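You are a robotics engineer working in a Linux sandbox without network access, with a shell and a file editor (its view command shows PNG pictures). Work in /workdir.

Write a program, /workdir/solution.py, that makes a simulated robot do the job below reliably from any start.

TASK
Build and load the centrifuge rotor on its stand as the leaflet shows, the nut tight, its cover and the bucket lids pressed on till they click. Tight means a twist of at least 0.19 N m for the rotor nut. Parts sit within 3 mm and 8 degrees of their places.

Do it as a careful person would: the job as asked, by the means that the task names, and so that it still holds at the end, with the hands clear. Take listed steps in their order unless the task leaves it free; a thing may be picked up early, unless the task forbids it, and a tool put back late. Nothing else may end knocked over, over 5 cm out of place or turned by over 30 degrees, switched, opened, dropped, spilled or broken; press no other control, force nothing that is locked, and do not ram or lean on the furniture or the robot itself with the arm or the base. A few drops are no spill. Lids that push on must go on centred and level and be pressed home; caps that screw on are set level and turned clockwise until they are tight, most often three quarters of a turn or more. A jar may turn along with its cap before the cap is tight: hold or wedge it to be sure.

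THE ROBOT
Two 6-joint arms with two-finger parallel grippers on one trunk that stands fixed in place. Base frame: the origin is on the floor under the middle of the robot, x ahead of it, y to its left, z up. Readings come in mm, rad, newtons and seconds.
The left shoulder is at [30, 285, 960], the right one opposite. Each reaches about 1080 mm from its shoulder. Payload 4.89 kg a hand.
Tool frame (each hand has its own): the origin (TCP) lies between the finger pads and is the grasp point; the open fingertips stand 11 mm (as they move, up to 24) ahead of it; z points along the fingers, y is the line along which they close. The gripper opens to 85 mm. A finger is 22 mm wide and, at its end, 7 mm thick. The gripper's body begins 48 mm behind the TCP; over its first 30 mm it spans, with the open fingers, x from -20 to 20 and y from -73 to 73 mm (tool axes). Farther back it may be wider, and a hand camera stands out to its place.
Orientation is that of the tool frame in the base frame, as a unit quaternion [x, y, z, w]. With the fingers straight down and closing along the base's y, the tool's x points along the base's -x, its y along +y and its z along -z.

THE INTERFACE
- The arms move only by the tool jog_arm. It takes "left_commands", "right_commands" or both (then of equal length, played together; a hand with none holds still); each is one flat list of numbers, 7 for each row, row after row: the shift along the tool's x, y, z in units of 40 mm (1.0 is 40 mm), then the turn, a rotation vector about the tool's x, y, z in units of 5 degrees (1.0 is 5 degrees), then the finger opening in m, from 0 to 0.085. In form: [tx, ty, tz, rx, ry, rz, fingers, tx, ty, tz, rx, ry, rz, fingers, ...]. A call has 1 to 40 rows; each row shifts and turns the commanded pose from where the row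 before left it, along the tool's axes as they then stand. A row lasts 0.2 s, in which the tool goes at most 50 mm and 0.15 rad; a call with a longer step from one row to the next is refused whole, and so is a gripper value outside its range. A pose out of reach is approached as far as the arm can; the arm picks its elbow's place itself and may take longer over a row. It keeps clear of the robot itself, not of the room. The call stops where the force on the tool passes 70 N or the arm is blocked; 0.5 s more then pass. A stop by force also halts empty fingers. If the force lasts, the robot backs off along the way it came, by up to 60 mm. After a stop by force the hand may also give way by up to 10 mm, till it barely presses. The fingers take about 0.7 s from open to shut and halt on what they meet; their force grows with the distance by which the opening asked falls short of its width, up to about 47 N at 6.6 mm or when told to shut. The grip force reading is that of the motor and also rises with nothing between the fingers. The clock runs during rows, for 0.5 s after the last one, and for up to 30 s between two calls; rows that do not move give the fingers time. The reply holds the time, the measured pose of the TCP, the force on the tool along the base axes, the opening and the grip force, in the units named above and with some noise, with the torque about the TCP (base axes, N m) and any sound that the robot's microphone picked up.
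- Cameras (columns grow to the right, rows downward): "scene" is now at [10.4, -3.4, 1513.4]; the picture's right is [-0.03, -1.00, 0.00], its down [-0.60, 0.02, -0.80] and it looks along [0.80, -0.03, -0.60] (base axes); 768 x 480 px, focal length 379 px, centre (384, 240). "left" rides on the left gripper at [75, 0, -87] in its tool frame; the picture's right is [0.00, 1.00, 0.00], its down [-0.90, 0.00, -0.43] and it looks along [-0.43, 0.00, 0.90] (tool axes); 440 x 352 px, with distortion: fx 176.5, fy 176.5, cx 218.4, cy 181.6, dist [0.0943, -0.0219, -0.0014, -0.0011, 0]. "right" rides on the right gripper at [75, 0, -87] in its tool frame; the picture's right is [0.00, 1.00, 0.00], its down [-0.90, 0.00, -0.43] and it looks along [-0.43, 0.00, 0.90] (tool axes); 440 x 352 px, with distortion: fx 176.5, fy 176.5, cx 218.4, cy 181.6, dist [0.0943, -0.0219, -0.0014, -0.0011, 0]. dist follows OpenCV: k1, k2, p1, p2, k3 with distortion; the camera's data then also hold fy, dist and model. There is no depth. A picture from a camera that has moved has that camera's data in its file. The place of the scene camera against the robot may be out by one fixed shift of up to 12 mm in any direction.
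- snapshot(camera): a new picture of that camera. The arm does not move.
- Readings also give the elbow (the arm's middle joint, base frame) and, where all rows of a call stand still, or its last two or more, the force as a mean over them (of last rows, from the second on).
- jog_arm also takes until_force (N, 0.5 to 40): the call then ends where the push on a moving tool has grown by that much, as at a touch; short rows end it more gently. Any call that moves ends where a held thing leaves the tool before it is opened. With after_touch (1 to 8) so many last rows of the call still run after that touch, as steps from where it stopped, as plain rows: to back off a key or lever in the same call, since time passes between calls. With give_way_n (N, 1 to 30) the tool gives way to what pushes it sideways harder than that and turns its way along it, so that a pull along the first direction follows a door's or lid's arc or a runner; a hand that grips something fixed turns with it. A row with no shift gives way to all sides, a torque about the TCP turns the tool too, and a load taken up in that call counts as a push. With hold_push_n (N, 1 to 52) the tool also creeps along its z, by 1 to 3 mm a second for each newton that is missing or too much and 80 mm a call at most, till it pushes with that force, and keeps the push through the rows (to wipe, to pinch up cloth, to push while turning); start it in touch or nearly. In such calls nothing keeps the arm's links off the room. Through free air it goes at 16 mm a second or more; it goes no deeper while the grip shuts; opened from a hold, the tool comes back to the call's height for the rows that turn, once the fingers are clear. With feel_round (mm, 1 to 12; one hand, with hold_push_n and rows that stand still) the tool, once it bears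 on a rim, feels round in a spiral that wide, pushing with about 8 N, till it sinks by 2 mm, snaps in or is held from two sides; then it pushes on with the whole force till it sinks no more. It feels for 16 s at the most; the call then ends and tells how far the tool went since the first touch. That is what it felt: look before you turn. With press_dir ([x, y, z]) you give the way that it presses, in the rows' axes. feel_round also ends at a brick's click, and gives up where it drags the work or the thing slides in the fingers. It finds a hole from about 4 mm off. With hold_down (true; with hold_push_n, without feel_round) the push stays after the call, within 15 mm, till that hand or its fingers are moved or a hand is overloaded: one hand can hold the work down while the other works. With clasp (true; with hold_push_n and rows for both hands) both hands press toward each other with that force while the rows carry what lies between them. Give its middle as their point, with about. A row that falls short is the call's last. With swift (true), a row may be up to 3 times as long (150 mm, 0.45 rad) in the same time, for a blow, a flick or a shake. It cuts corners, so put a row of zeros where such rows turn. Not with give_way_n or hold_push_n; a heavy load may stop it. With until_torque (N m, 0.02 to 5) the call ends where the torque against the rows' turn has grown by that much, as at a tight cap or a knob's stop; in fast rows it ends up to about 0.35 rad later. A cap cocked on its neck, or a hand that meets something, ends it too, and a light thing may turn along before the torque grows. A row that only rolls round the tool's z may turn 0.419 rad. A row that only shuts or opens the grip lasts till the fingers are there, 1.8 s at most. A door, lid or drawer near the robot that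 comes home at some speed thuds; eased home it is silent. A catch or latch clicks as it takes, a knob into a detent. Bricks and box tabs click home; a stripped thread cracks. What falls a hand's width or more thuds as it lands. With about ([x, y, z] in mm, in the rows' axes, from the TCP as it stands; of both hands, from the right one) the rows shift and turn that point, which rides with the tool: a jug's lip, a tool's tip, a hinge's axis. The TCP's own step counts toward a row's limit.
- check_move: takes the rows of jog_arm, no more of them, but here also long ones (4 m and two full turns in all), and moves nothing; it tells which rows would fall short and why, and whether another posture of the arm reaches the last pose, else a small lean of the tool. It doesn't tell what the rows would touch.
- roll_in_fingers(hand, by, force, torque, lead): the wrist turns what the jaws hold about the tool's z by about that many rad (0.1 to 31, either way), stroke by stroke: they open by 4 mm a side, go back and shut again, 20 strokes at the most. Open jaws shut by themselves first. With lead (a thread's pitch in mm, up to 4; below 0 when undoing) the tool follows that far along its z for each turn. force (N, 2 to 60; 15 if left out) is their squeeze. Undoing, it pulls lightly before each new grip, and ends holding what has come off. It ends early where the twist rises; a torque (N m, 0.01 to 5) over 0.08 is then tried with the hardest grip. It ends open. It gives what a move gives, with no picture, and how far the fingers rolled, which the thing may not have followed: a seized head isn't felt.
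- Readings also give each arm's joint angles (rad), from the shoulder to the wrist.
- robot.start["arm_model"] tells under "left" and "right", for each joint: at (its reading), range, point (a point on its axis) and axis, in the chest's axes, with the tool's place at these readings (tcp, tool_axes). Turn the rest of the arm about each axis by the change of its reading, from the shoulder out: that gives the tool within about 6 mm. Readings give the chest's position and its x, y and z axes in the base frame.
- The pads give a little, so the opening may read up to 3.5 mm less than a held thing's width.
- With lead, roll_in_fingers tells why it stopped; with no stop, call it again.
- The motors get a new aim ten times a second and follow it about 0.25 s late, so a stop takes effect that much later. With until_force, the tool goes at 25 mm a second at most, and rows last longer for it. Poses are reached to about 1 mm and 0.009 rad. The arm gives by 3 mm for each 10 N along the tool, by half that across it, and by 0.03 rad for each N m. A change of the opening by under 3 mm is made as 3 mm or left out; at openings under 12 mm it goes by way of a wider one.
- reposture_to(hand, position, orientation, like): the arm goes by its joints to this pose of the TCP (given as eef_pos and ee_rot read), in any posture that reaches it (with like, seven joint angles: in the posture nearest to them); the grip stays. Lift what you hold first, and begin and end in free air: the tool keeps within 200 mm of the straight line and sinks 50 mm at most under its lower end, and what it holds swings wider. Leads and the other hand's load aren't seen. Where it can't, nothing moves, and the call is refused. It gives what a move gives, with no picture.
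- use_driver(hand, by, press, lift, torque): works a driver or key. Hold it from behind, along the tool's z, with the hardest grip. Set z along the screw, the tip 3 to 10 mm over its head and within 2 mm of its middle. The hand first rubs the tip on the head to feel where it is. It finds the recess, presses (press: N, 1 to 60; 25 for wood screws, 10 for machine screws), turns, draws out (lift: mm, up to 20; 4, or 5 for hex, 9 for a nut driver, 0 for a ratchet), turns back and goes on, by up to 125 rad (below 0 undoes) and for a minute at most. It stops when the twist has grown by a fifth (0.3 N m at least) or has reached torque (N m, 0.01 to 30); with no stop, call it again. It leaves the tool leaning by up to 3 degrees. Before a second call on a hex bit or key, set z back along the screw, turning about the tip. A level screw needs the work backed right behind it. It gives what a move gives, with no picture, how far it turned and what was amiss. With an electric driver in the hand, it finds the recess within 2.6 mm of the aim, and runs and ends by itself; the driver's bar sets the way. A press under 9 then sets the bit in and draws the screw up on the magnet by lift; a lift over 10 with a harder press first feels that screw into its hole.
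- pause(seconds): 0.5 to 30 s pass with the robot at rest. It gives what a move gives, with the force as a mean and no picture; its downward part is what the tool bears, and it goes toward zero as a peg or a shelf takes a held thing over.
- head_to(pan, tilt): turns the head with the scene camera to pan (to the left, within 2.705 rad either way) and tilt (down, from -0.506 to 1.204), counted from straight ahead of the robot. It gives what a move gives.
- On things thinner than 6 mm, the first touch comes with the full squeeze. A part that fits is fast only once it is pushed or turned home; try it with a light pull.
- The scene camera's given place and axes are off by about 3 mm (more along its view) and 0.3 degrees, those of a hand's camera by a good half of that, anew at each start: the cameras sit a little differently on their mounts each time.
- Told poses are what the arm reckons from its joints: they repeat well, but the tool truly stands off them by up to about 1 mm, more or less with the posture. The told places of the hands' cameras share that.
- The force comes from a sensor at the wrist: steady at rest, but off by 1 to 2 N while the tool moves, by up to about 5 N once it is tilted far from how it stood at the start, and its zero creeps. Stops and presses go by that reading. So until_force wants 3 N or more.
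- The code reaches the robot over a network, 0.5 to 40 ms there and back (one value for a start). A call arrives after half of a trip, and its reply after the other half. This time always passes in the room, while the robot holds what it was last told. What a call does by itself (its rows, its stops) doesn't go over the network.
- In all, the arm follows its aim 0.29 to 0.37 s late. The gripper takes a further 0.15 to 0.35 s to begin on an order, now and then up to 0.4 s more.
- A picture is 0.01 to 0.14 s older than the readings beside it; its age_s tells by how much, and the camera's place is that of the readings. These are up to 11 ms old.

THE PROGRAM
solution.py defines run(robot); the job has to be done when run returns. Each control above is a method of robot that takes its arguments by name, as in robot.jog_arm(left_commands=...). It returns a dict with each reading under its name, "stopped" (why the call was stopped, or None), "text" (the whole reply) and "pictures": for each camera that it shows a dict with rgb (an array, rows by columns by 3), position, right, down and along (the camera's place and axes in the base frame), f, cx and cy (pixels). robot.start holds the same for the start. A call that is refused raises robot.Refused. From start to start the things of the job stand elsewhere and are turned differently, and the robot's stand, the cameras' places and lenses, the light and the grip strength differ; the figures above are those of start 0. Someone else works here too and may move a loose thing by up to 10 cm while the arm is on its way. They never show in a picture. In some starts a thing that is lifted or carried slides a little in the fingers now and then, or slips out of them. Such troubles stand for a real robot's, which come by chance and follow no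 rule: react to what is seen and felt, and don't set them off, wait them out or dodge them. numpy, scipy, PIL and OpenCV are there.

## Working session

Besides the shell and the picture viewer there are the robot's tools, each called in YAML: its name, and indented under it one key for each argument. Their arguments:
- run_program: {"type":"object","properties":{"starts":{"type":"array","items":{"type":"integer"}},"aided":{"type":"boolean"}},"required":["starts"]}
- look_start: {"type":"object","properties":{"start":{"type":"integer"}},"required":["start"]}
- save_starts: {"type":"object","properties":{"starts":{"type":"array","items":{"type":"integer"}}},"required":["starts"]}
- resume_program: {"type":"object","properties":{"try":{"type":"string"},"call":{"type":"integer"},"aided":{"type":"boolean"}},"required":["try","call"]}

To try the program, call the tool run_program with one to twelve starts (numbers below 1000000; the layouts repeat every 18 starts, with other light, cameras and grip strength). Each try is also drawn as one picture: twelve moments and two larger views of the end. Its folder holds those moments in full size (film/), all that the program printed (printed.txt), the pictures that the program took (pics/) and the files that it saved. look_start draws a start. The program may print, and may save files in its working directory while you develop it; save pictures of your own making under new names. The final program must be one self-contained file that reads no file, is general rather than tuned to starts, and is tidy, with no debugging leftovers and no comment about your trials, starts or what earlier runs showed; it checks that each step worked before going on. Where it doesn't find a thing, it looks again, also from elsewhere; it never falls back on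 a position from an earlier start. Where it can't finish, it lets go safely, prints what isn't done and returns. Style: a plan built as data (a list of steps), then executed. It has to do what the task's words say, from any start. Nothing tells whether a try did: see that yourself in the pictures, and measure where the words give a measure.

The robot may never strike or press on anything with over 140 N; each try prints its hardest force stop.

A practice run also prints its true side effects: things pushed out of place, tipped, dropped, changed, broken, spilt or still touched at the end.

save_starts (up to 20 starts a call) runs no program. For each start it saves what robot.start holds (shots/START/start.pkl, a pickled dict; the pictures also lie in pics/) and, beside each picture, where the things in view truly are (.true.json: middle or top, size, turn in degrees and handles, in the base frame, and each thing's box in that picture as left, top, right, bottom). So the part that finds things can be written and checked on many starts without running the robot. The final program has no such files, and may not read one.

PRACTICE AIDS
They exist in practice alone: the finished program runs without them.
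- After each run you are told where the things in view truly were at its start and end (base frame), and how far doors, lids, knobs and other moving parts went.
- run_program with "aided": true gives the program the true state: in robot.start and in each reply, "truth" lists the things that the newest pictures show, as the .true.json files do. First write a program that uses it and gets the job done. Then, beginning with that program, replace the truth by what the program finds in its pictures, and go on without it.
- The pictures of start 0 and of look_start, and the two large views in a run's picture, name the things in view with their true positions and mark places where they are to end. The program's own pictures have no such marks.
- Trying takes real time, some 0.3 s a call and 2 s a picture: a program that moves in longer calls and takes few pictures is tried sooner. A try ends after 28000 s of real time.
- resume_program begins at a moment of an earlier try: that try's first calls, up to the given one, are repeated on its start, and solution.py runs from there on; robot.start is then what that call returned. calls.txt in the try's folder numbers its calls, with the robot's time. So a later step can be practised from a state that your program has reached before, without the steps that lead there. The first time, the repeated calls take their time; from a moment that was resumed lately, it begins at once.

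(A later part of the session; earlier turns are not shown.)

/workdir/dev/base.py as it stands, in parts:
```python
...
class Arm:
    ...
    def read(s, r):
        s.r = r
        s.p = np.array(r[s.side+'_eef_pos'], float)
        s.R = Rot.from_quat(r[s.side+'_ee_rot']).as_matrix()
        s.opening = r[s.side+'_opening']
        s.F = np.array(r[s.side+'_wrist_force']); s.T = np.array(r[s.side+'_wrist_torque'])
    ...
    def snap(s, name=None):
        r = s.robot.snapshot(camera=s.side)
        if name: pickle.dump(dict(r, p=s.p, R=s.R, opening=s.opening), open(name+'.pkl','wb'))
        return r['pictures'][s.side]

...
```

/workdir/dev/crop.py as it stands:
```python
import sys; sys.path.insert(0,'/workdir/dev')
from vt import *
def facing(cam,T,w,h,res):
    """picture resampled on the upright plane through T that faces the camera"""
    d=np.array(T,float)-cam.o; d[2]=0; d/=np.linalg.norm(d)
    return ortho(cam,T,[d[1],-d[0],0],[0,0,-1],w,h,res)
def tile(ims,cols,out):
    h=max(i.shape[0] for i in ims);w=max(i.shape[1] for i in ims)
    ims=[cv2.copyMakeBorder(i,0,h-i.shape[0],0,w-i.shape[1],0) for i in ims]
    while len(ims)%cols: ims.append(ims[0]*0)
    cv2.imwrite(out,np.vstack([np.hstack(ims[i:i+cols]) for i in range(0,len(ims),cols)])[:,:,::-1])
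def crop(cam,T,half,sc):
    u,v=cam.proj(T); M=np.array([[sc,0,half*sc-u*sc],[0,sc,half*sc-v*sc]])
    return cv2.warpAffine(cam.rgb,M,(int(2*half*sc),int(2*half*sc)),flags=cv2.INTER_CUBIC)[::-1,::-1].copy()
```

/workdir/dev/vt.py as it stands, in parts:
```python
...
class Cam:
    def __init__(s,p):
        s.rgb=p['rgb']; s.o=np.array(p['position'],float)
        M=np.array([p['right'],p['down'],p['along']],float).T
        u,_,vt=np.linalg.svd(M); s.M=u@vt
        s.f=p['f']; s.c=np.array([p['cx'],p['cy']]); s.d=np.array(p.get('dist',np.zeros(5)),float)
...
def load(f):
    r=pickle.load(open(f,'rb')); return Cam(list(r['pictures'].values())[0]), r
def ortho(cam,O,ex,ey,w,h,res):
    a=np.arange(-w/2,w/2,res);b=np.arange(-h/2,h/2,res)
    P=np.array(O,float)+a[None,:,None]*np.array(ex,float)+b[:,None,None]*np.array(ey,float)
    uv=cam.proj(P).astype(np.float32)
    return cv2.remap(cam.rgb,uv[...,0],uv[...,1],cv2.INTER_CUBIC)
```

View /workdir/tmp/a.png

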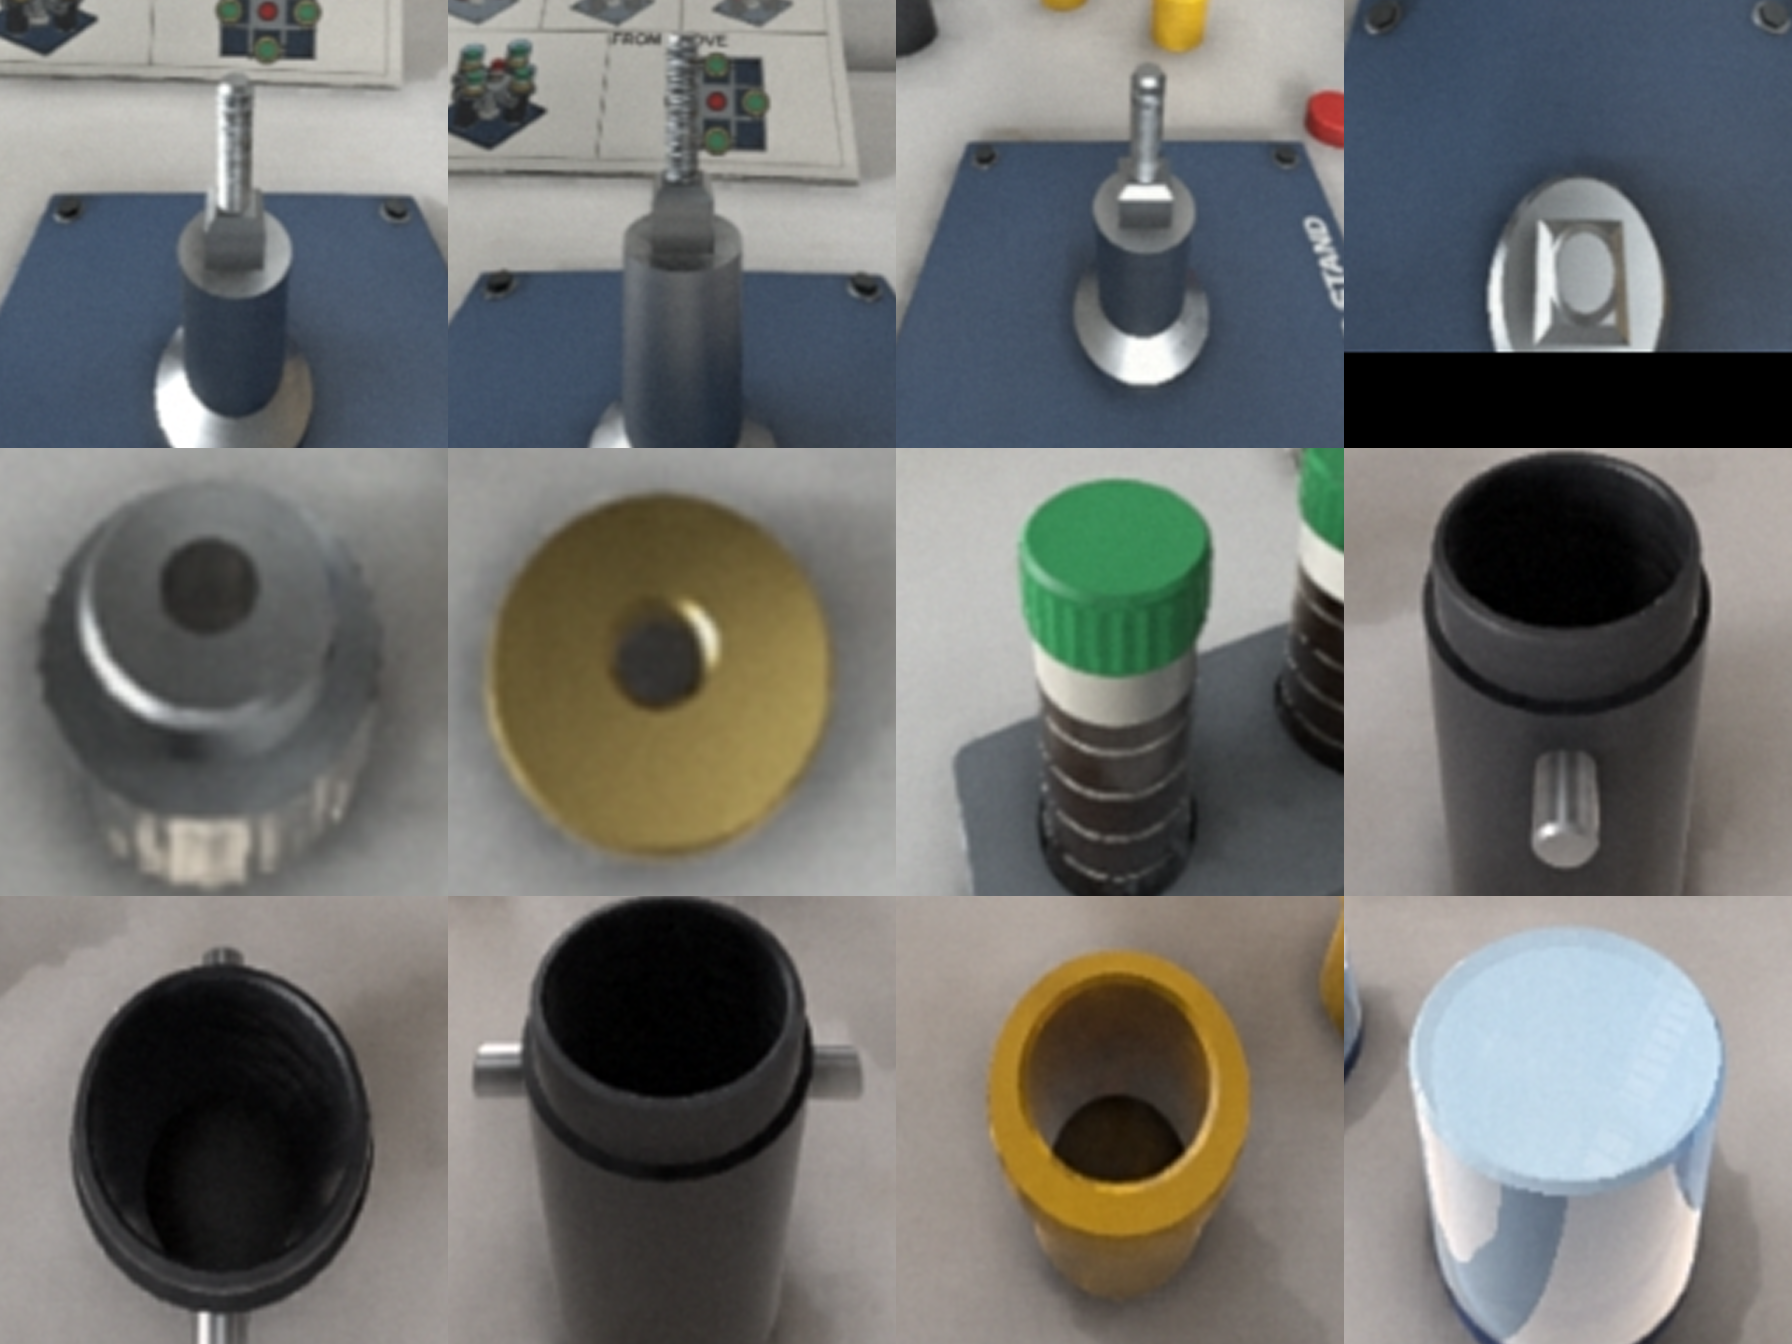

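```bash
cd /workdir; cat > dev/tri.py <<'EOF'
import sys; sys.path.insert(0,'/workdir/dev')
from crop import *
def grid(im,w,h,res,z0=0,step=10,flipv=True):
    im=im.copy()
    for k in np.arange(-np.floor(w/2/step)*step,w/2,step):
        u=int((k+w/2)/res); cv2.line(im,(u,0),(u,8),(255,0,0),1); cv2.putText(im,'%d'%k,(u-8,20),0,0.4,(255,0,0),1)
        for j in np.arange(np.ceil((z0-h/2)/step)*step,z0+h/2,step):
            v=int((z0+h/2-j)/res); cv2.circle(im,(u,v),1,(255,0,0),-1)
    for j in np.arange(np.ceil((z0-h/2)/step)*step,z0+h/2,step):
        v=int((z0+h/2-j)/res); cv2.putText(im,'%d'%j,(0,v+4),0,0.4,(255,0,0),1)
    return im
EOF
python3 - <<'EOF'
import sys; sys.path.insert(0,'dev')
from tri import *
d='runs/005_start0/'
ims=[]
for n in ['S02','S04']:
    c,r=load(d+n+'.pkl'); ims.append(grid(facing(c,[829,53,970],70,140,.16),70,140,.16,970))
c,r=load(d+'S00.pkl'); ims.append(grid(ortho(c,[829,53,908],[0,-1,0],[-1,0,0],190,190,.22),190,190,.22,0,20))
tile(ims,3,'tmp/a.png')
ims=[]
c,r=load(d+'P04.pkl'); ex=np.array([np.sin(np.radians(9)),-np.cos(np.radians(9)),0]); ey=np.array([ex[1],-ex[0],0])
ims.append(grid(ortho(c,[693,324,922],ex,ey,180,180,.2),180,180,.2,0,10))
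c,r=load('runs/004_start0/L09.pkl')
ims.append(grid(ortho(c,np.array([693,324,915])+ey*30,ex,[0,0,-1],180,60,.2),180,60,.2,915,10))
tile(ims,2,'tmp/b.png')
EOF
```

```text
(no output)
```

View /workdir/tmp/a.png

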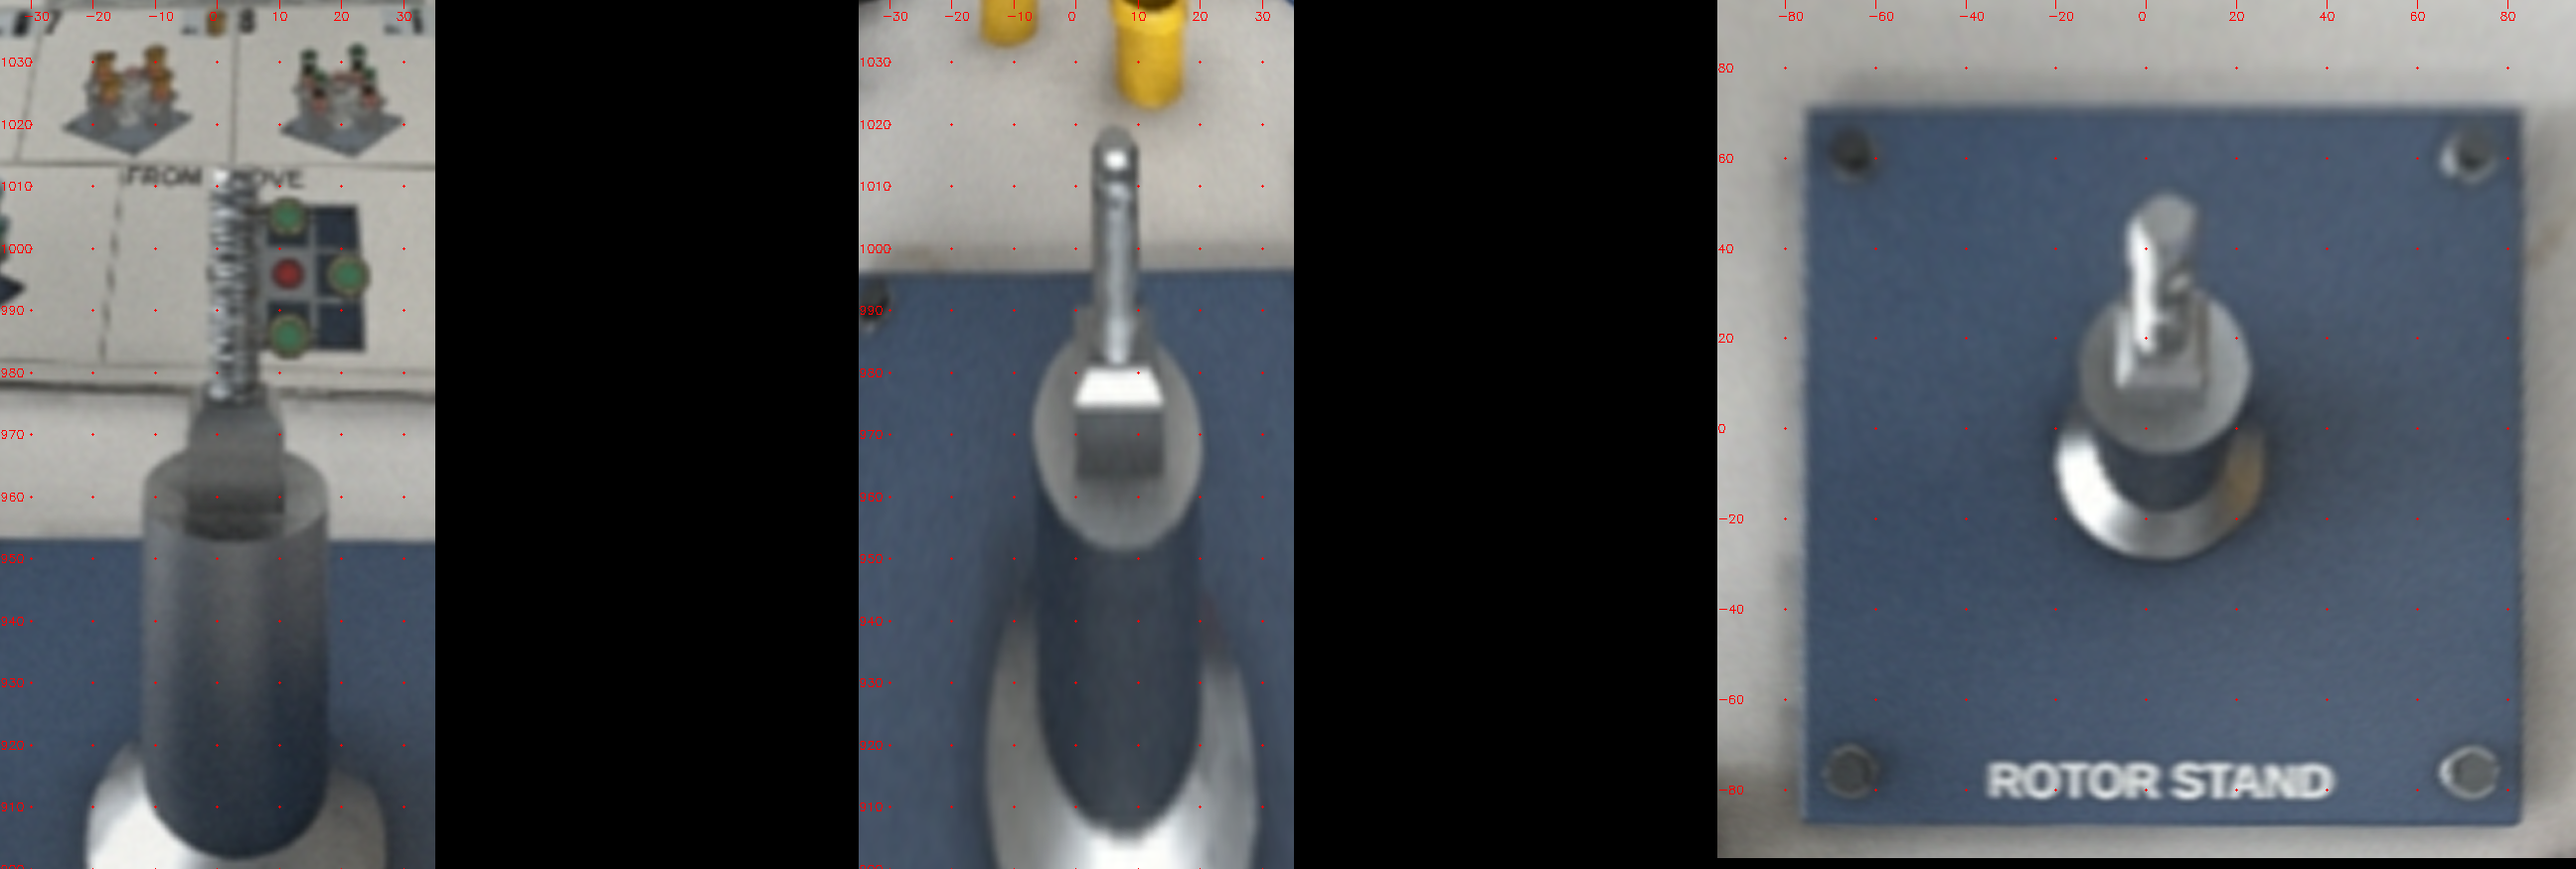

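View /workdir/tmp/b.png

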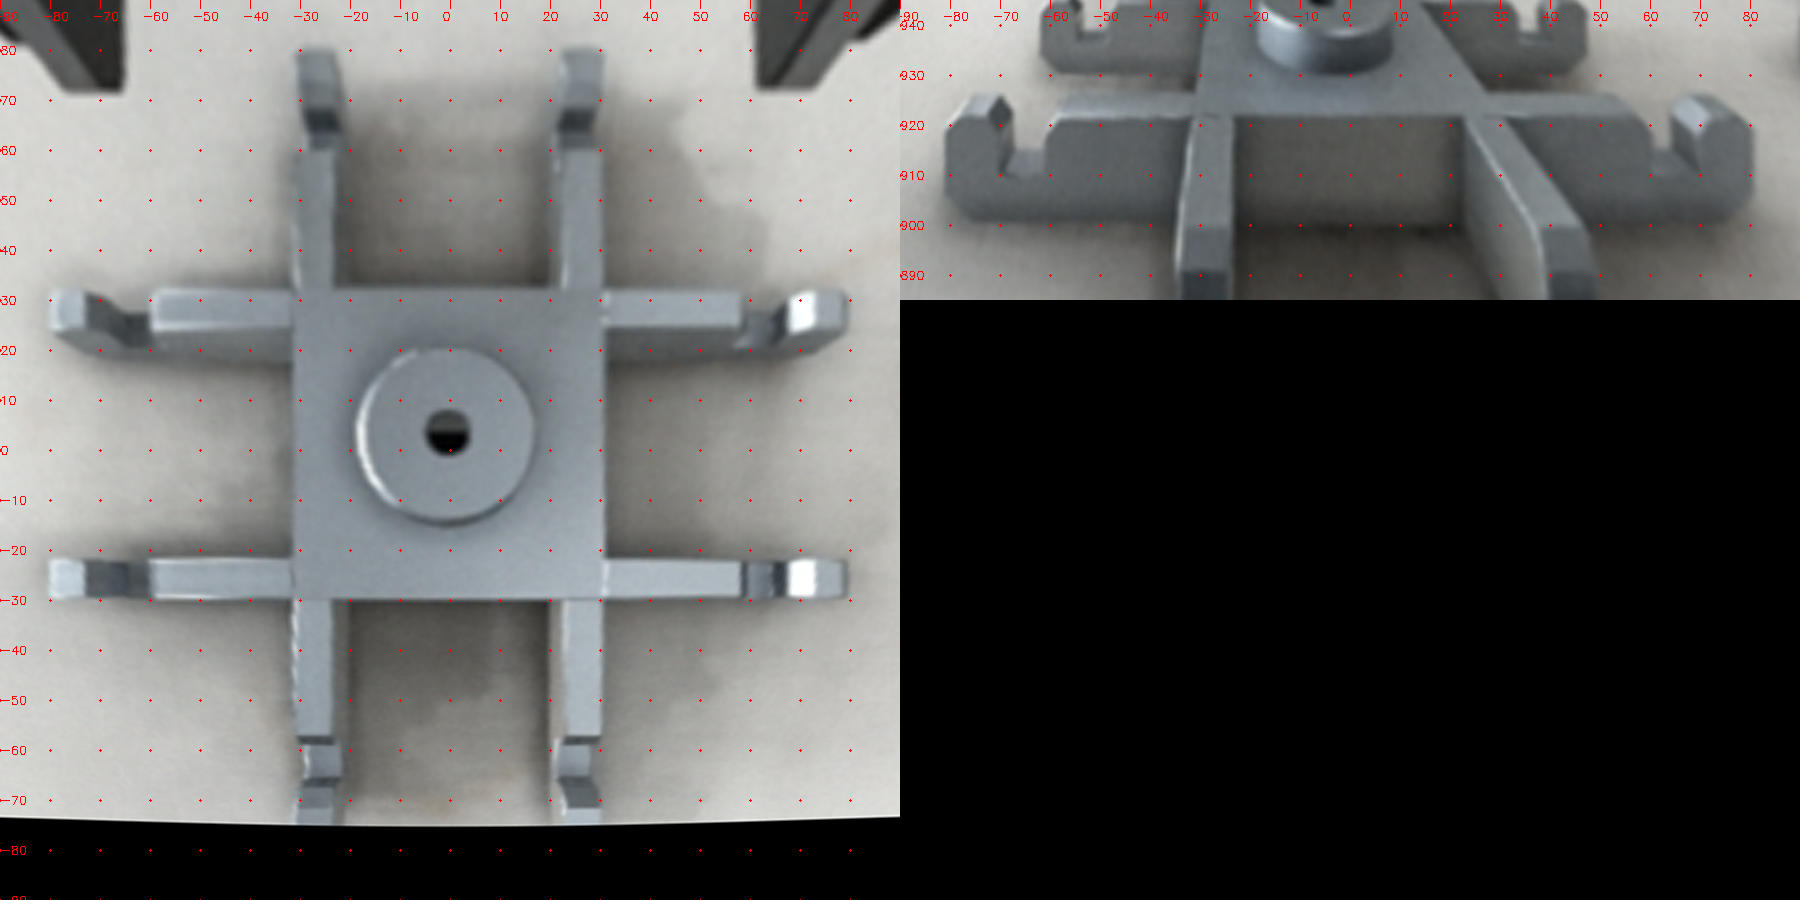

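```bash
cd /workdir; mkdir -p src; cat > src/10_geometry.py <<'EOF'
import math
from dataclasses import dataclass

import cv2
import numpy as np
from scipy.ndimage import map_coordinates
from scipy.spatial import ConvexHull
from scipy.spatial.transform import Rotation

# ------------------------------------------------------------------ geometry
# Lengths are in mm and angles in degrees. A pose is a 4 x 4 matrix.

UP = np.array([0.0, 0.0, 1.0])


def pose(at=(0, 0, 0), turn=(0, 0, 0)):
    """The pose with its origin at `at`, turned by the rotation vector `turn`."""
    m = np.eye(4)
    m[:3, :3] = cv2.Rodrigues(np.radians(np.asarray(turn, float)))[0]
    m[:3, 3] = at
    return m


def upright(at, yaw=0.0):
    return pose(at, (0, 0, yaw))


def inverse(m):
    out = np.eye(4)
    out[:3, :3] = m[:3, :3].T
    out[:3, 3] = -m[:3, :3].T @ m[:3, 3]
    return out


def apply(m, points):
    return np.asarray(points, float) @ m[:3, :3].T + m[:3, 3]


def shifted(m, by):
    out = m.copy()
    out[:3, 3] += by
    return out


def turn_between(a, b):
    """The rotation vector, in a's axes, that turns pose a into pose b."""
    return Rotation.from_matrix(a[:3, :3].T @ b[:3, :3]).as_rotvec(degrees=True)


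def yaw_of(m):
    return math.degrees(math.atan2(m[1, 0], m[0, 0]))


def tilt_of(m):
    return math.degrees(math.acos(np.clip(m[2, 2], -1, 1)))


def wrap(angle, period=360.0):
    return (angle + period / 2) % period - period / 2


def norm(v):
    return float(np.linalg.norm(v))


def circle(radius, z, n=48):
    a = np.arange(n) * 2 * np.pi / n
    return np.stack([radius * np.cos(a), radius * np.sin(a), np.full(n, float(z))], -1)


def lathe(*profile):
    """Corners of a round convex body, from (radius, height) pairs."""
    return np.vstack([circle(r, z) for r, z in profile])


def block(xs, ys, zs):
    return np.array([[x, y, z] for x in xs for y in ys for z in zs], float)


class Solid:
    """A convex body. `tone` names the colour channel in which its outline shows."""

    def __init__(self, corners, tone=None):
        self.corners = np.asarray(corners, float)
        self.tone = tone
        self.planes = np.unique(ConvexHull(self.corners).equations.round(4), axis=0)
        self.middle = (self.corners.min(0) + self.corners.max(0)) / 2
        self.radius = np.linalg.norm(self.corners - self.middle, axis=1).max()

    def depth(self, points):
        """How far outside the body the points lie; below zero inside."""
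        return (points @ self.planes[:, :3].T + self.planes[:, 3]).max(-1)

    def crosses(self, eye, points, grow, reach=1.0):
        """Whether the sight lines to the points, `reach` times as long, pass through the body."""
        start = self.planes[:, :3] @ eye + self.planes[:, 3] - grow
        rate = (points - eye) @ self.planes[:, :3].T
        rate[np.abs(rate) < 1e-9] = 1e-9
        t = -start / rate
        enter = np.where(rate < 0, t, 0).max(-1)
        leave = np.where(rate > 0, t, np.inf).min(-1)
        return enter < np.minimum(leave, reach)


class Shape:
    """Convex solids, and creases on them as (corners of a closed line, tone)."""

    def __init__(self, solids, creases=()):
        self.solids = list(solids)
        self.creases = list(creases)
        self.corners = np.vstack([s.corners for s in self.solids])
        self.middle = (self.corners.min(0) + self.corners.max(0)) / 2
        self.radius = np.linalg.norm(self.corners - self.middle, axis=1).max()

    def depth(self, points):
        return np.min([s.depth(points) for s in self.solids], axis=0)
EOF
cat > src/30_vision.py <<'EOF'


# -------------------------------------------------------------------- vision

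TONES = {
    "dark": (-0.36, -0.40, -0.24),
    "light": (0.36, 0.40, 0.24),
    "yellow": (0.5, 0.4, -0.9),
    "red": (1.0, -0.7, -0.3),
    "green": (-1.0, 1.0, 0.0),
    "blue": (-1.2, 0.0, 1.2),
}


class View:
    """A picture, white-balanced on the bench, with its camera's lens and pose."""

    def __init__(self, picture):
        rgb = np.asarray(picture["rgb"], np.float32)
        level = rgb.mean(-1)
        plain = (level >= np.percentile(level, 60)) & (np.ptp(rgb, axis=-1) <= 0.25 * level)
        self.rgb = rgb / np.median(rgb[plain] if plain.any() else rgb.reshape(-1, 3), axis=0).clip(20)
        self.smooth = cv2.GaussianBlur(self.rgb, (0, 0), 0.7)
        u, _, vt = np.linalg.svd(np.array([picture[k] for k in ("right", "down", "along")], float).T)
        self.told = pose(picture["position"])
        self.told[:3, :3] = u @ vt
        self.pose = self.told
        self.focal = np.array([picture["f"], picture.get("fy", picture["f"])], float)
        self.centre = np.array([picture["cx"], picture["cy"]], float)
        self.dist = np.array(picture.get("dist", np.zeros(5)), float)
        self.size = np.array(rgb.shape[1::-1])
        self.free = np.ones(rgb.shape[:2], np.uint8)

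    @property
    def eye(self):
        return self.pose[:3, 3]

    def bend(self, xy):
        k1, k2, p1, p2, k3 = self.dist
        x, y = xy[..., 0], xy[..., 1]
        r2 = x * x + y * y
        rc = np.minimum(r2, 3.0)
        gain = 1 + rc * (k1 + rc * (k2 + rc * k3))
        return np.stack([x * gain + 2 * p1 * x * y + p2 * (rc + 2 * np.minimum(x * x, 3)),
                         y * gain + 2 * p2 * x * y + p1 * (rc + 2 * np.minimum(y * y, 3))], -1)

    def pixels(self, local):
        """Pixels of points that are given in the camera's frame."""
        return self.bend(local[..., :2] / np.maximum(local[..., 2:], 1.0)) * self.focal + self.centre

    def project(self, points):
        return self.pixels(apply(inverse(self.pose), points))

    def on_level(self, pixels, z):
        """Where the sight lines through these pixels meet the height z."""
        goal = (np.asarray(pixels, float) - self.centre) / self.focal
        xy = goal.copy()
        for _ in range(12):
            xy += 0.9 * (goal - self.bend(xy))
        ray = np.concatenate([xy, np.ones_like(xy[..., :1])], -1) @ self.pose[:3, :3].T
        return self.eye + ray * (z - self.eye[2]) / np.minimum(ray[..., 2:], -1e-3)

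    def shows(self, pixels, border=2):
        inside = ((pixels >= border) & (pixels <= self.size - 1 - border)).all(-1)
        at = np.clip(np.rint(pixels), 0, self.size - 1).astype(int)
        return inside & (self.free[at[..., 1], at[..., 0]] > 0)

    def colours(self, pixels, image=None):
        image = self.smooth if image is None else image
        where = [pixels[..., 1], pixels[..., 0]]
        return np.stack([map_coordinates(image[..., c], where, order=1, mode="nearest") for c in range(3)], -1)

    def outline(self, local):
        """Indices of the corners on a convex body's outline, clockwise in the picture."""
        flat = local[:, :2] / np.maximum(local[:, 2:], 1.0)
        return cv2.convexHull(flat.astype(np.float32), returnPoints=False)[:, 0]

    def mask(self, shape, at, grow=0):
        """The pixels that a shape covers."""
        out = np.zeros_like(self.free)
        steps = np.linspace(0, 1, 6)[None, :-1, None]
        for solid in shape.solids:
            local = apply(inverse(self.pose) @ at, solid.corners)
            if (local[:, 2] > 5).all():
                ring = local[self.outline(local)]
                ring = ring[:, None] * (1 - steps) + np.roll(ring, -1, 0)[:, None] * steps
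                polygon = np.rint(self.pixels(ring.reshape(-1, 3)).clip(-2000, 2000) * 8)
                cv2.fillPoly(out, [polygon.astype(np.int32)], 1, shift=3)
        kernel = cv2.getStructuringElement(cv2.MORPH_ELLIPSE, (2 * abs(grow) + 1,) * 2)
        return (cv2.dilate if grow > 0 else cv2.erode)(out, kernel)


def edge_points(view, shape, at, spacing=2.0):
    """Visible points on a shape's edges: their places in the shape, pixels, normals and tones."""
    to_camera = inverse(view.pose) @ at
    eye = inverse(to_camera)[:3, 3]
    lines = [(s.corners[view.outline(apply(to_camera, s.corners))], s.tone, s) for s in shape.solids if s.tone]
    lines += [(corners, tone, None) for corners, tone in shape.creases]
    found = []
    for corners, tone, owner in lines:
        ring = np.vstack([corners, corners[:1]])
        run = np.r_[0, np.cumsum(np.linalg.norm(np.diff(view.pixels(apply(to_camera, ring)), axis=0), axis=1))]
        marks = np.arange(spacing / 2, min(run[-1], 4000), spacing)

        def along(s):
            return np.stack([np.interp(s % run[-1], run, ring[:, c]) for c in range(3)], -1)

        points = along(marks)
        local = apply(to_camera, points)
        pixels = view.pixels(local)
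        tangent = view.pixels(apply(to_camera, along(marks + 1.5))) - view.pixels(apply(to_camera, along(marks - 1.5)))
        length = np.linalg.norm(tangent, axis=1, keepdims=True)
        normals = tangent[:, ::-1] * [1, -1] / length.clip(1e-6)
        if owner is None and eye[2] > corners[0, 2]:
            normals = -normals
        keep = view.shows(pixels) & (local[:, 2] > 10) & (length[:, 0] > 2.3)
        for solid in shape.solids:
            if solid is not owner and keep.any():
                grow, reach = (-0.3, 1.0) if owner is None else (0.3, np.inf)
                keep[keep] = ~solid.crosses(eye, points[keep], grow, reach)
        found.append((points[keep], pixels[keep], normals[keep], np.tile(TONES.get(tone, (0, 0, 0)), (keep.sum(), 1))))
    return [np.concatenate(column) for column in zip(*found)]


def find_edges(view, pixels, normals, tones, span):
    """For each point, how far out along its normal the nearest clear edge lies, and its strength."""
    step = 0.5
    offsets = np.arange(-span - 1.5, span + 1.51, step)
    line = pixels[:, None] + offsets[None, :, None] * normals[:, None]
    side = normals[:, None, ::-1] * [1, -1]
    profile = sum(view.colours(line + k * side) for k in (-1, 0, 1)) / 3
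    fall = (profile[:, :-4] - profile[:, 4:]) / 2
    plain = ~tones.any(-1)
    strength = np.where(plain[:, None], np.linalg.norm(fall, axis=-1) / 1.7, (fall * tones[:, None]).sum(-1))
    before, here, after = strength[:, :-2], strength[:, 1:-1], strength[:, 2:]
    offsets = offsets[3:-3]
    peaks = np.where((here >= before) & (here > after), here, 0) * view.shows(line[:, 3:-3], 1)
    best = np.argmax(peaks * np.exp(-(offsets / span) ** 2), axis=1)
    pick = np.arange(len(best)), best
    bow = np.minimum(before[pick] - 2 * here[pick] + after[pick], -1e-6)
    return offsets[best] + step * np.clip((before[pick] - after[pick]) / (2 * bow), -1, 1), peaks[pick].clip(0)


@dataclass
class Fit:
    values: np.ndarray
    support: float
    count: int
    scatter: float


def fit_edges(layout, spread, spans=(6, 3, 2, 1.5), start=None):
    """Fits the values for which shapes lie on the edges in their pictures.

    layout(values) lists (view, camera pose, shape, shape's pose); `spread` is how far from zero
    each value is expected to lie.
    """
    spread = np.asarray(spread, float)
    values = np.zeros(len(spread)) if start is None else np.array(start, float)
    for span in spans:
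        seen = []
        for view, camera, shape, at in layout(values):
            view.pose = camera
            points, pixels, normals, tones = edge_points(view, shape, at)
            offsets, strength = find_edges(view, pixels, normals, tones, span)
            seen.append((points, normals, pixels + offsets[:, None] * normals, strength))
        strength = np.concatenate([s[3] for s in seen])
        if len(strength) < 8:
            return Fit(values, 0.0, len(strength), math.inf)
        trust = np.clip((strength - 0.008) / 0.04, 0, 1)

        def misses(v):
            return np.concatenate([((view.pixels(apply(inverse(camera) @ at, points)) - goal) * normals).sum(-1)
                                   for (view, camera, _, at), (points, normals, goal, _) in zip(layout(v), seen)])

        miss = misses(values)
        slope = np.stack([(misses(values + 0.01 * e) - miss) / 0.01 for e in np.eye(len(values))], -1)
        change = np.zeros(len(values))
        for width in np.geomspace(span / 2, max(0.35, span / 6), 6):
            weight = trust / (1 + ((miss + slope @ change) / width) ** 2) ** 2 / 0.5 ** 2
            normal = slope.T @ (slope * weight[:, None]) + np.diag(spread ** -2)
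            change = -np.linalg.solve(normal, slope.T @ (weight * miss) + values / spread ** 2)
        values = values + change
        miss = miss + slope @ change
    good = (np.abs(miss) < 0.9) & (strength > 0.015)
    return Fit(values, float(good.mean()), len(good), float(np.sqrt(np.mean(miss[good] ** 2))) if good.any() else math.inf)
EOF
cat > dev/lab.py <<'EOF'
import glob,pickle,sys
exec(''.join(open(f).read() for f in sorted(glob.glob('/workdir/src/*.py'))),globals())
np.set_printoptions(suppress=True,precision=2,linewidth=170)
def tile(ims,cols,out):
    h=max(i.shape[0] for i in ims);w=max(i.shape[1] for i in ims)
    ims=[cv2.copyMakeBorder(i,0,h-i.shape[0],0,w-i.shape[1],0) for i in ims]
    while len(ims)%cols: ims.append(ims[0]*0)
    cv2.imwrite(out,np.vstack([np.hstack(ims[i:i+cols]) for i in range(0,len(ims),cols)])[:,:,::-1])
def loadv(f):
    r=pickle.load(open(f,'rb')); v=View(list(r['pictures'].values())[0]); v.r=r
    if 'p' in r:
        v.tool=pose(r['p']); v.tool[:3,:3]=r['R']; v.opening=r['opening']
        if 'gripper' in globals(): v.free=1-v.mask(gripper(v.opening),v.tool,3)
    return v
def show(v,items,size=440,half=None,centre=None,label='',flip=True,gain=190):
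    pts=[edge_points(v,s,a) for s,a in items]
    allp=np.vstack([p[1] for p in pts]) if pts else np.zeros((0,2))
    if centre is None: centre=(allp.min(0)+allp.max(0))/2 if len(allp) else v.centre
    if half is None: half=np.ptp(allp,axis=0).max()/2+8 if len(allp) else 200
    sc=size/2/half*(-1 if flip else 1)
    M=np.array([[sc,0,size/2-centre[0]*sc],[0,sc,size/2-centre[1]*sc]])
    src=v.rgb*gain; src=src+(1-v.free[...,None])*np.array([30,0,30])
    im=cv2.warpAffine(src.clip(0,255).astype(np.uint8),M,(size,size),flags=cv2.INTER_CUBIC)
    for P,px,n,t in pts:
        if not len(px): continue
        o,s=find_edges(v,px,n,t,1.5)
        for q,oo,ss in zip(px,o,s):
            cv2.circle(im,tuple(np.rint((M[:,:2]@q+M[:,2])*4).astype(int)),4,(0,255,0) if abs(oo)<.9 and ss>.015 else (255,0,0),-1,shift=2)
    cv2.putText(im,label,(4,14),0,0.45,(255,255,0),1)
    return im
EOF
cat > src/20_parts.py <<'EOF'


def gripper(opening):
    half = opening / 2
    tip = 24 - 13 * (opening / 85) ** 2.4
    solids = [Solid(block((-30, 30), (-40, 40), (-75, -48)))]
    for s in (-1, 1):
        solids.append(Solid(np.vstack([block((-11, 11), (s * half, s * (half + 7)), (tip,)),
                                       block((-11, 11), (s * half, s * (half + 16)), (tip - 38,))])))
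        solids.append(Solid(np.vstack([block((-19, 19), (s * (half + 1), s * (half + 32)), (tip - 38,)),
                                       block((-20, 20), (s * 5, s * 73), (-70,))])))
    return Shape(solids)
EOF
python3 - <<'EOF'
import sys; sys.path.insert(0,'dev')
from lab import *
d='runs/005_start0/'
V=[loadv(d+'S%02d.pkl'%k) for k in range(7)]
def stand(h=80,t=8): return Shape([Solid(block((-h,h),(-h,h),(0,t)),'dark'),Solid(lathe((15,t),(15,64))),Solid(lathe((4,64),(4,114)))])
for h,t in [(80,8),(80,10),(80,6),(79.5,8),(80.5,8),(79.5,10)]:
    S=stand(h,t)
    lay=lambda x:[(v,v.told@pose(x[4:7],x[7:]),S,upright(x[:3]+[822,50,900],x[3])) for v in V]
    f=fit_edges(lay,[20,20,20,5,3,3,3,.5,.5,.5]); print(h,t,f)
S=stand(80,8);f=fit_edges(lay,[20,20,20,5,3,3,3,.5,.5,.5])
tile([show(v,[(s,a)],half=220,centre=v.centre) for v,c,s,a in lay(f.values)],4,'tmp/a.png')
EOF
```

```text
80 8 Fit(values=array([-1.21, -1.67,  0.82,  0.12, -1.6 ,  0.77, -1.11,  0.05,  0.18, -0.08]), support=0.9144869215291751, count=994, scatter=0.21208339619861769)
80 10 Fit(values=array([-1.21, -1.67, -1.19,  0.11, -1.6 ,  0.75, -1.12,  0.04,  0.19, -0.08]), support=0.9127382146439318, count=997, scatter=0.21023029093158624)
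80 6 Fit(values=array([-1.21, -1.67,  2.82,  0.12, -1.6 ,  0.77, -1.11,  0.05,  0.18, -0.08]), support=0.9144869215291751, count=994, scatter=0.21176516690778696)
79.5 8 Fit(values=array([-1.67, -2.2 ,  1.08,  0.29, -1.95, -0.12, -0.8 , -0.06,  0.22, -0.2 ]), support=0.9939698492462311, count=995, scatter=0.31723518656568117)
80.5 8 Fit(values=array([-1.25, -1.72,  0.1 ,  0.12, -1.7 ,  0.73, -2.01,  0.02,  0.2 , -0.08]), support=0.914572864321608, count=995, scatter=0.22088955505777014)
79.5 10 Fit(values=array([-1.65, -2.17, -0.88,  0.3 , -1.91, -0.09, -0.82, -0.07,  0.22, -0.2 ]), support=0.9879396984924623, count=995, scatter=0.3152491594400072)
```

View /workdir/tmp/a.png

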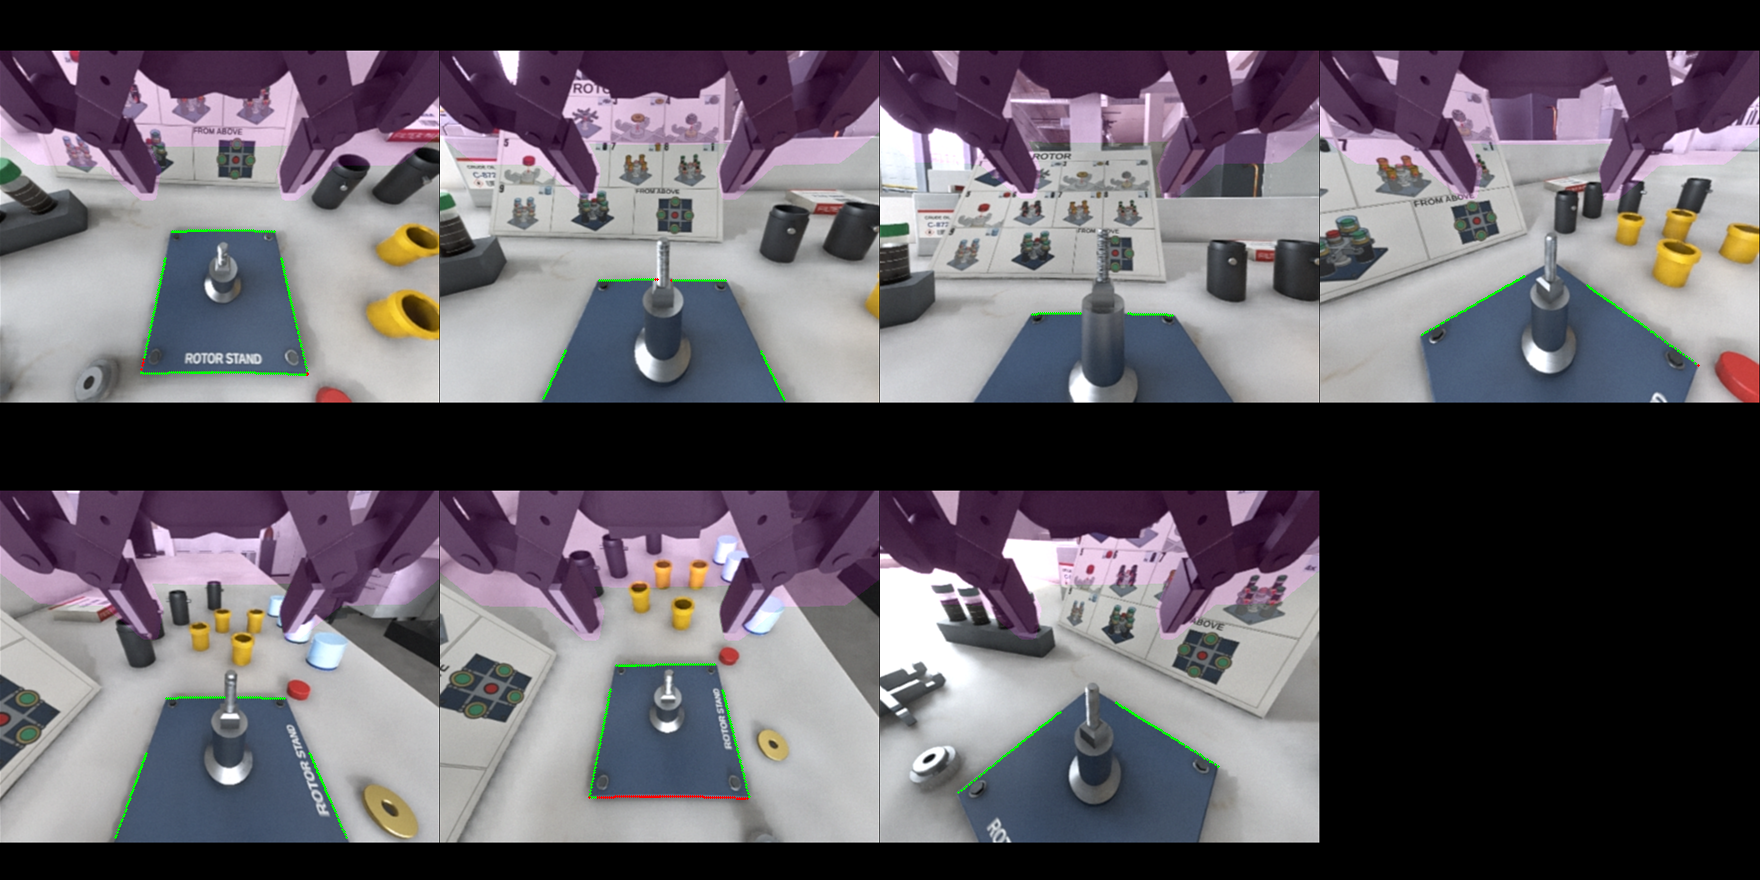

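```bash
cd /workdir; python3 - <<'EOF'
s=open('src/30_vision.py').read()
s=s.replace('''        ring = np.vstack([corners, corners[:1]])
        run =''','''        ring = np.vstack([subdivide(corners), corners[:1]])
        run =''')
s=s.replace('''        steps = np.linspace(0, 1, 6)[None, :-1, None]
''','').replace('''                ring = local[self.outline(local)]
                ring = ring[:, None] * (1 - steps) + np.roll(ring, -1, 0)[:, None] * steps
                polygon = np.rint(self.pixels(ring.reshape(-1, 3)).clip(-2000, 2000) * 8)
''','''                polygon = np.rint(self.pixels(subdivide(local[self.outline(local)])).clip(-2000, 2000) * 8)
''')
s=s.replace("length[:, 0] > 2.3","length[:, 0] > 2.5")
open('src/30_vision.py','w').write(s)
s=open('src/10_geometry.py').read()
s=s.replace('''class Solid:''','''def subdivide(ring, longest=6.0):
    """The closed line through these corners, with no piece longer than `longest`."""
    sides = np.roll(ring, -1, 0) - ring
    pieces = np.ceil(np.linalg.norm(sides, axis=1) / longest).clip(1).astype(int)
    which = np.repeat(np.arange(len(ring)), pieces)
    share = (np.arange(len(which)) - (np.cumsum(pieces) - pieces)[which]) / pieces[which]
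    return ring[which] + sides[which] * share[:, None]


class Solid:''')
open('src/10_geometry.py','w').write(s)
EOF
cat >> dev/lab.py <<'EOF'
def dimfit(make,d0,views,place,spread,spans=(2,1.5,1.5,1.5),start=None,dspread=2.0,verbose=True):
    """coordinate-free dims fit: make(dims)->Shape; place(x)->[(view,cam,at)]"""
    d=np.array(d0,float); x=np.zeros(len(spread)) if start is None else np.array(start,float); spread=np.array(spread,float)
    for span in spans:
        S=make(d); Sd=[make(d+0.1*e) for e in np.eye(len(d))]
        rows=[];ms=[];ws=[]
        L=place(x); Lx=[place(x+0.01*e) for e in np.eye(len(x))]
        for i,(v,cam,at) in enumerate(L):
            v.pose=cam; P,px,n,t=edge_points(v,S,at,1.0)
            if not len(P): continue
            o,s=find_edges(v,px,n,t,span)
            J=[((v.pixels(apply(inverse(l[i][1])@l[i][2],P))-px)*n).sum(-1)/.01 for l in Lx]
            for S2 in Sd:
                P2,px2,n2,t2=edge_points(v,S2,at,0.5)
                dd=np.linalg.norm(P[:,None]-P2[None],axis=-1); k=dd.argmin(1)
                J.append(np.where(dd.min(1)<1.5,((px2[k]-px)*(n+n2[k])/2).sum(-1),0).clip(-.4,.4)/.1)
            rows.append(np.stack(J,-1));ms.append(-o);ws.append(np.clip((s-.008)/.04,0,1))
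        J=np.vstack(rows);m=np.concatenate(ms);w0=np.concatenate(ws); ch=np.zeros(J.shape[1])
        pr=np.r_[spread,np.full(len(d),dspread)]
        for _ in range(6):
            w=w0/(1+((m+J@ch)/.6)**2)**2/.25
            ch=-np.linalg.solve(J.T@(J*w[:,None])+np.diag(pr**-2),J.T@(w*m)+np.r_[x,d-d0]/pr**2)
        x=x+ch[:len(x)];d=d+ch[len(x):]; r=m+J@ch; g=(abs(r)<.9)&(w0>.2)
    if verbose: print('dims',d,'x',x,'sup %.2f rms %.2f'%(g.mean(),np.sqrt((r[g]**2).mean())))
    return d,x
EOF
python3 - <<'EOF'
import sys; sys.path.insert(0,'dev')
from lab import *
d='runs/005_start0/'
V=[loadv(d+'S%02d.pkl'%k) for k in range(8)]+[loadv('runs/004_start0/L%02d.pkl'%k) for k in (6,)]
def stand(D):
    h,t,c,rc,rs,zs=D
    return Shape([Solid(np.vstack([block((-h,h),(-h,h),(0,t-c)),block((-h+c,h-c),(-h+c,h-c),(t,))]),'dark'),Solid(lathe((rs,t),(rs,zs))),Solid(lathe((4,64),(4,114))),Solid(block((-7.5,7.5),(-7.5,7.5),(64,80)))],
      [(circle(rc,t+1),'light'),(circle(rs,zs),'any')])
D0=[80,8,1,23,15,64]
S=stand(D0)
V=V[:8]
place=lambda x:[(v,v.told@pose(x[4:7],x[7:]),upright(x[:3]+[822,50,900],x[3])) for v in V]
sp=[20,20,20,5,3,3,3,.5,.5,.5]
f=fit_edges(lambda x:[(v,c,S,a) for v,c,a in place(x)],sp); print(f)
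D,x=dimfit(stand,D0,V,place,sp,start=f.values)
S=stand(D)
for v,c,a in place(x):
    g=fit_edges(lambda y:[(v,c,S,shifted(a,y))],[2,2,2],(2,1.5,1.5)); print(g)
tile([show(v,[(S,a)],half=130) for v,c,a in place(x)],4,'tmp/a.png')
EOF
```

```text
Fit(values=array([-1.61, -1.89,  0.12, -0.04, -4.47, -1.53, -1.35, -0.17,  0.65,  0.38]), support=0.7614607614607615, count=2574, scatter=0.34228382816215924)
dims [79.24  9.7   2.93 22.35 13.99 63.72] x [-1.39 -1.62  0.58  0.08 -2.92 -2.14  0.26 -0.17  0.44  0.13] sup 0.84 rms 0.30
Fit(values=array([-1.12,  0.01,  0.73]), support=0.935933147632312, count=359, scatter=0.2510507258335941)
Fit(values=array([ 0.08, -0.12, -0.1 ]), support=0.8333333333333334, count=306, scatter=0.19460219522550432)
Fit(values=array([-0.37, -0.03, -0.02]), support=0.7857142857142857, count=238, scatter=0.23349775984724983)
Fit(values=array([0.02, 0.52, 0.34]), support=0.8113207547169812, count=318, scatter=0.24322058188100526)
Fit(values=array([-0.  ,  0.77,  0.6 ]), support=0.867741935483871, count=310, scatter=0.19974791337080308)
Fit(values=array([ 0.42, -0.06,  1.16]), support=0.9166666666666666, count=336, scatter=0.36009413675938023)
Fit(values=array([ 0.09,  0.08, -0.04]), support=0.8672839506172839, count=324, scatter=0.2851971391478301)
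Fit(values=array([-0.01, -0.  , -0.1 ]), support=0.8421052631578947, count=361, scatter=0.2736308356021977)
```

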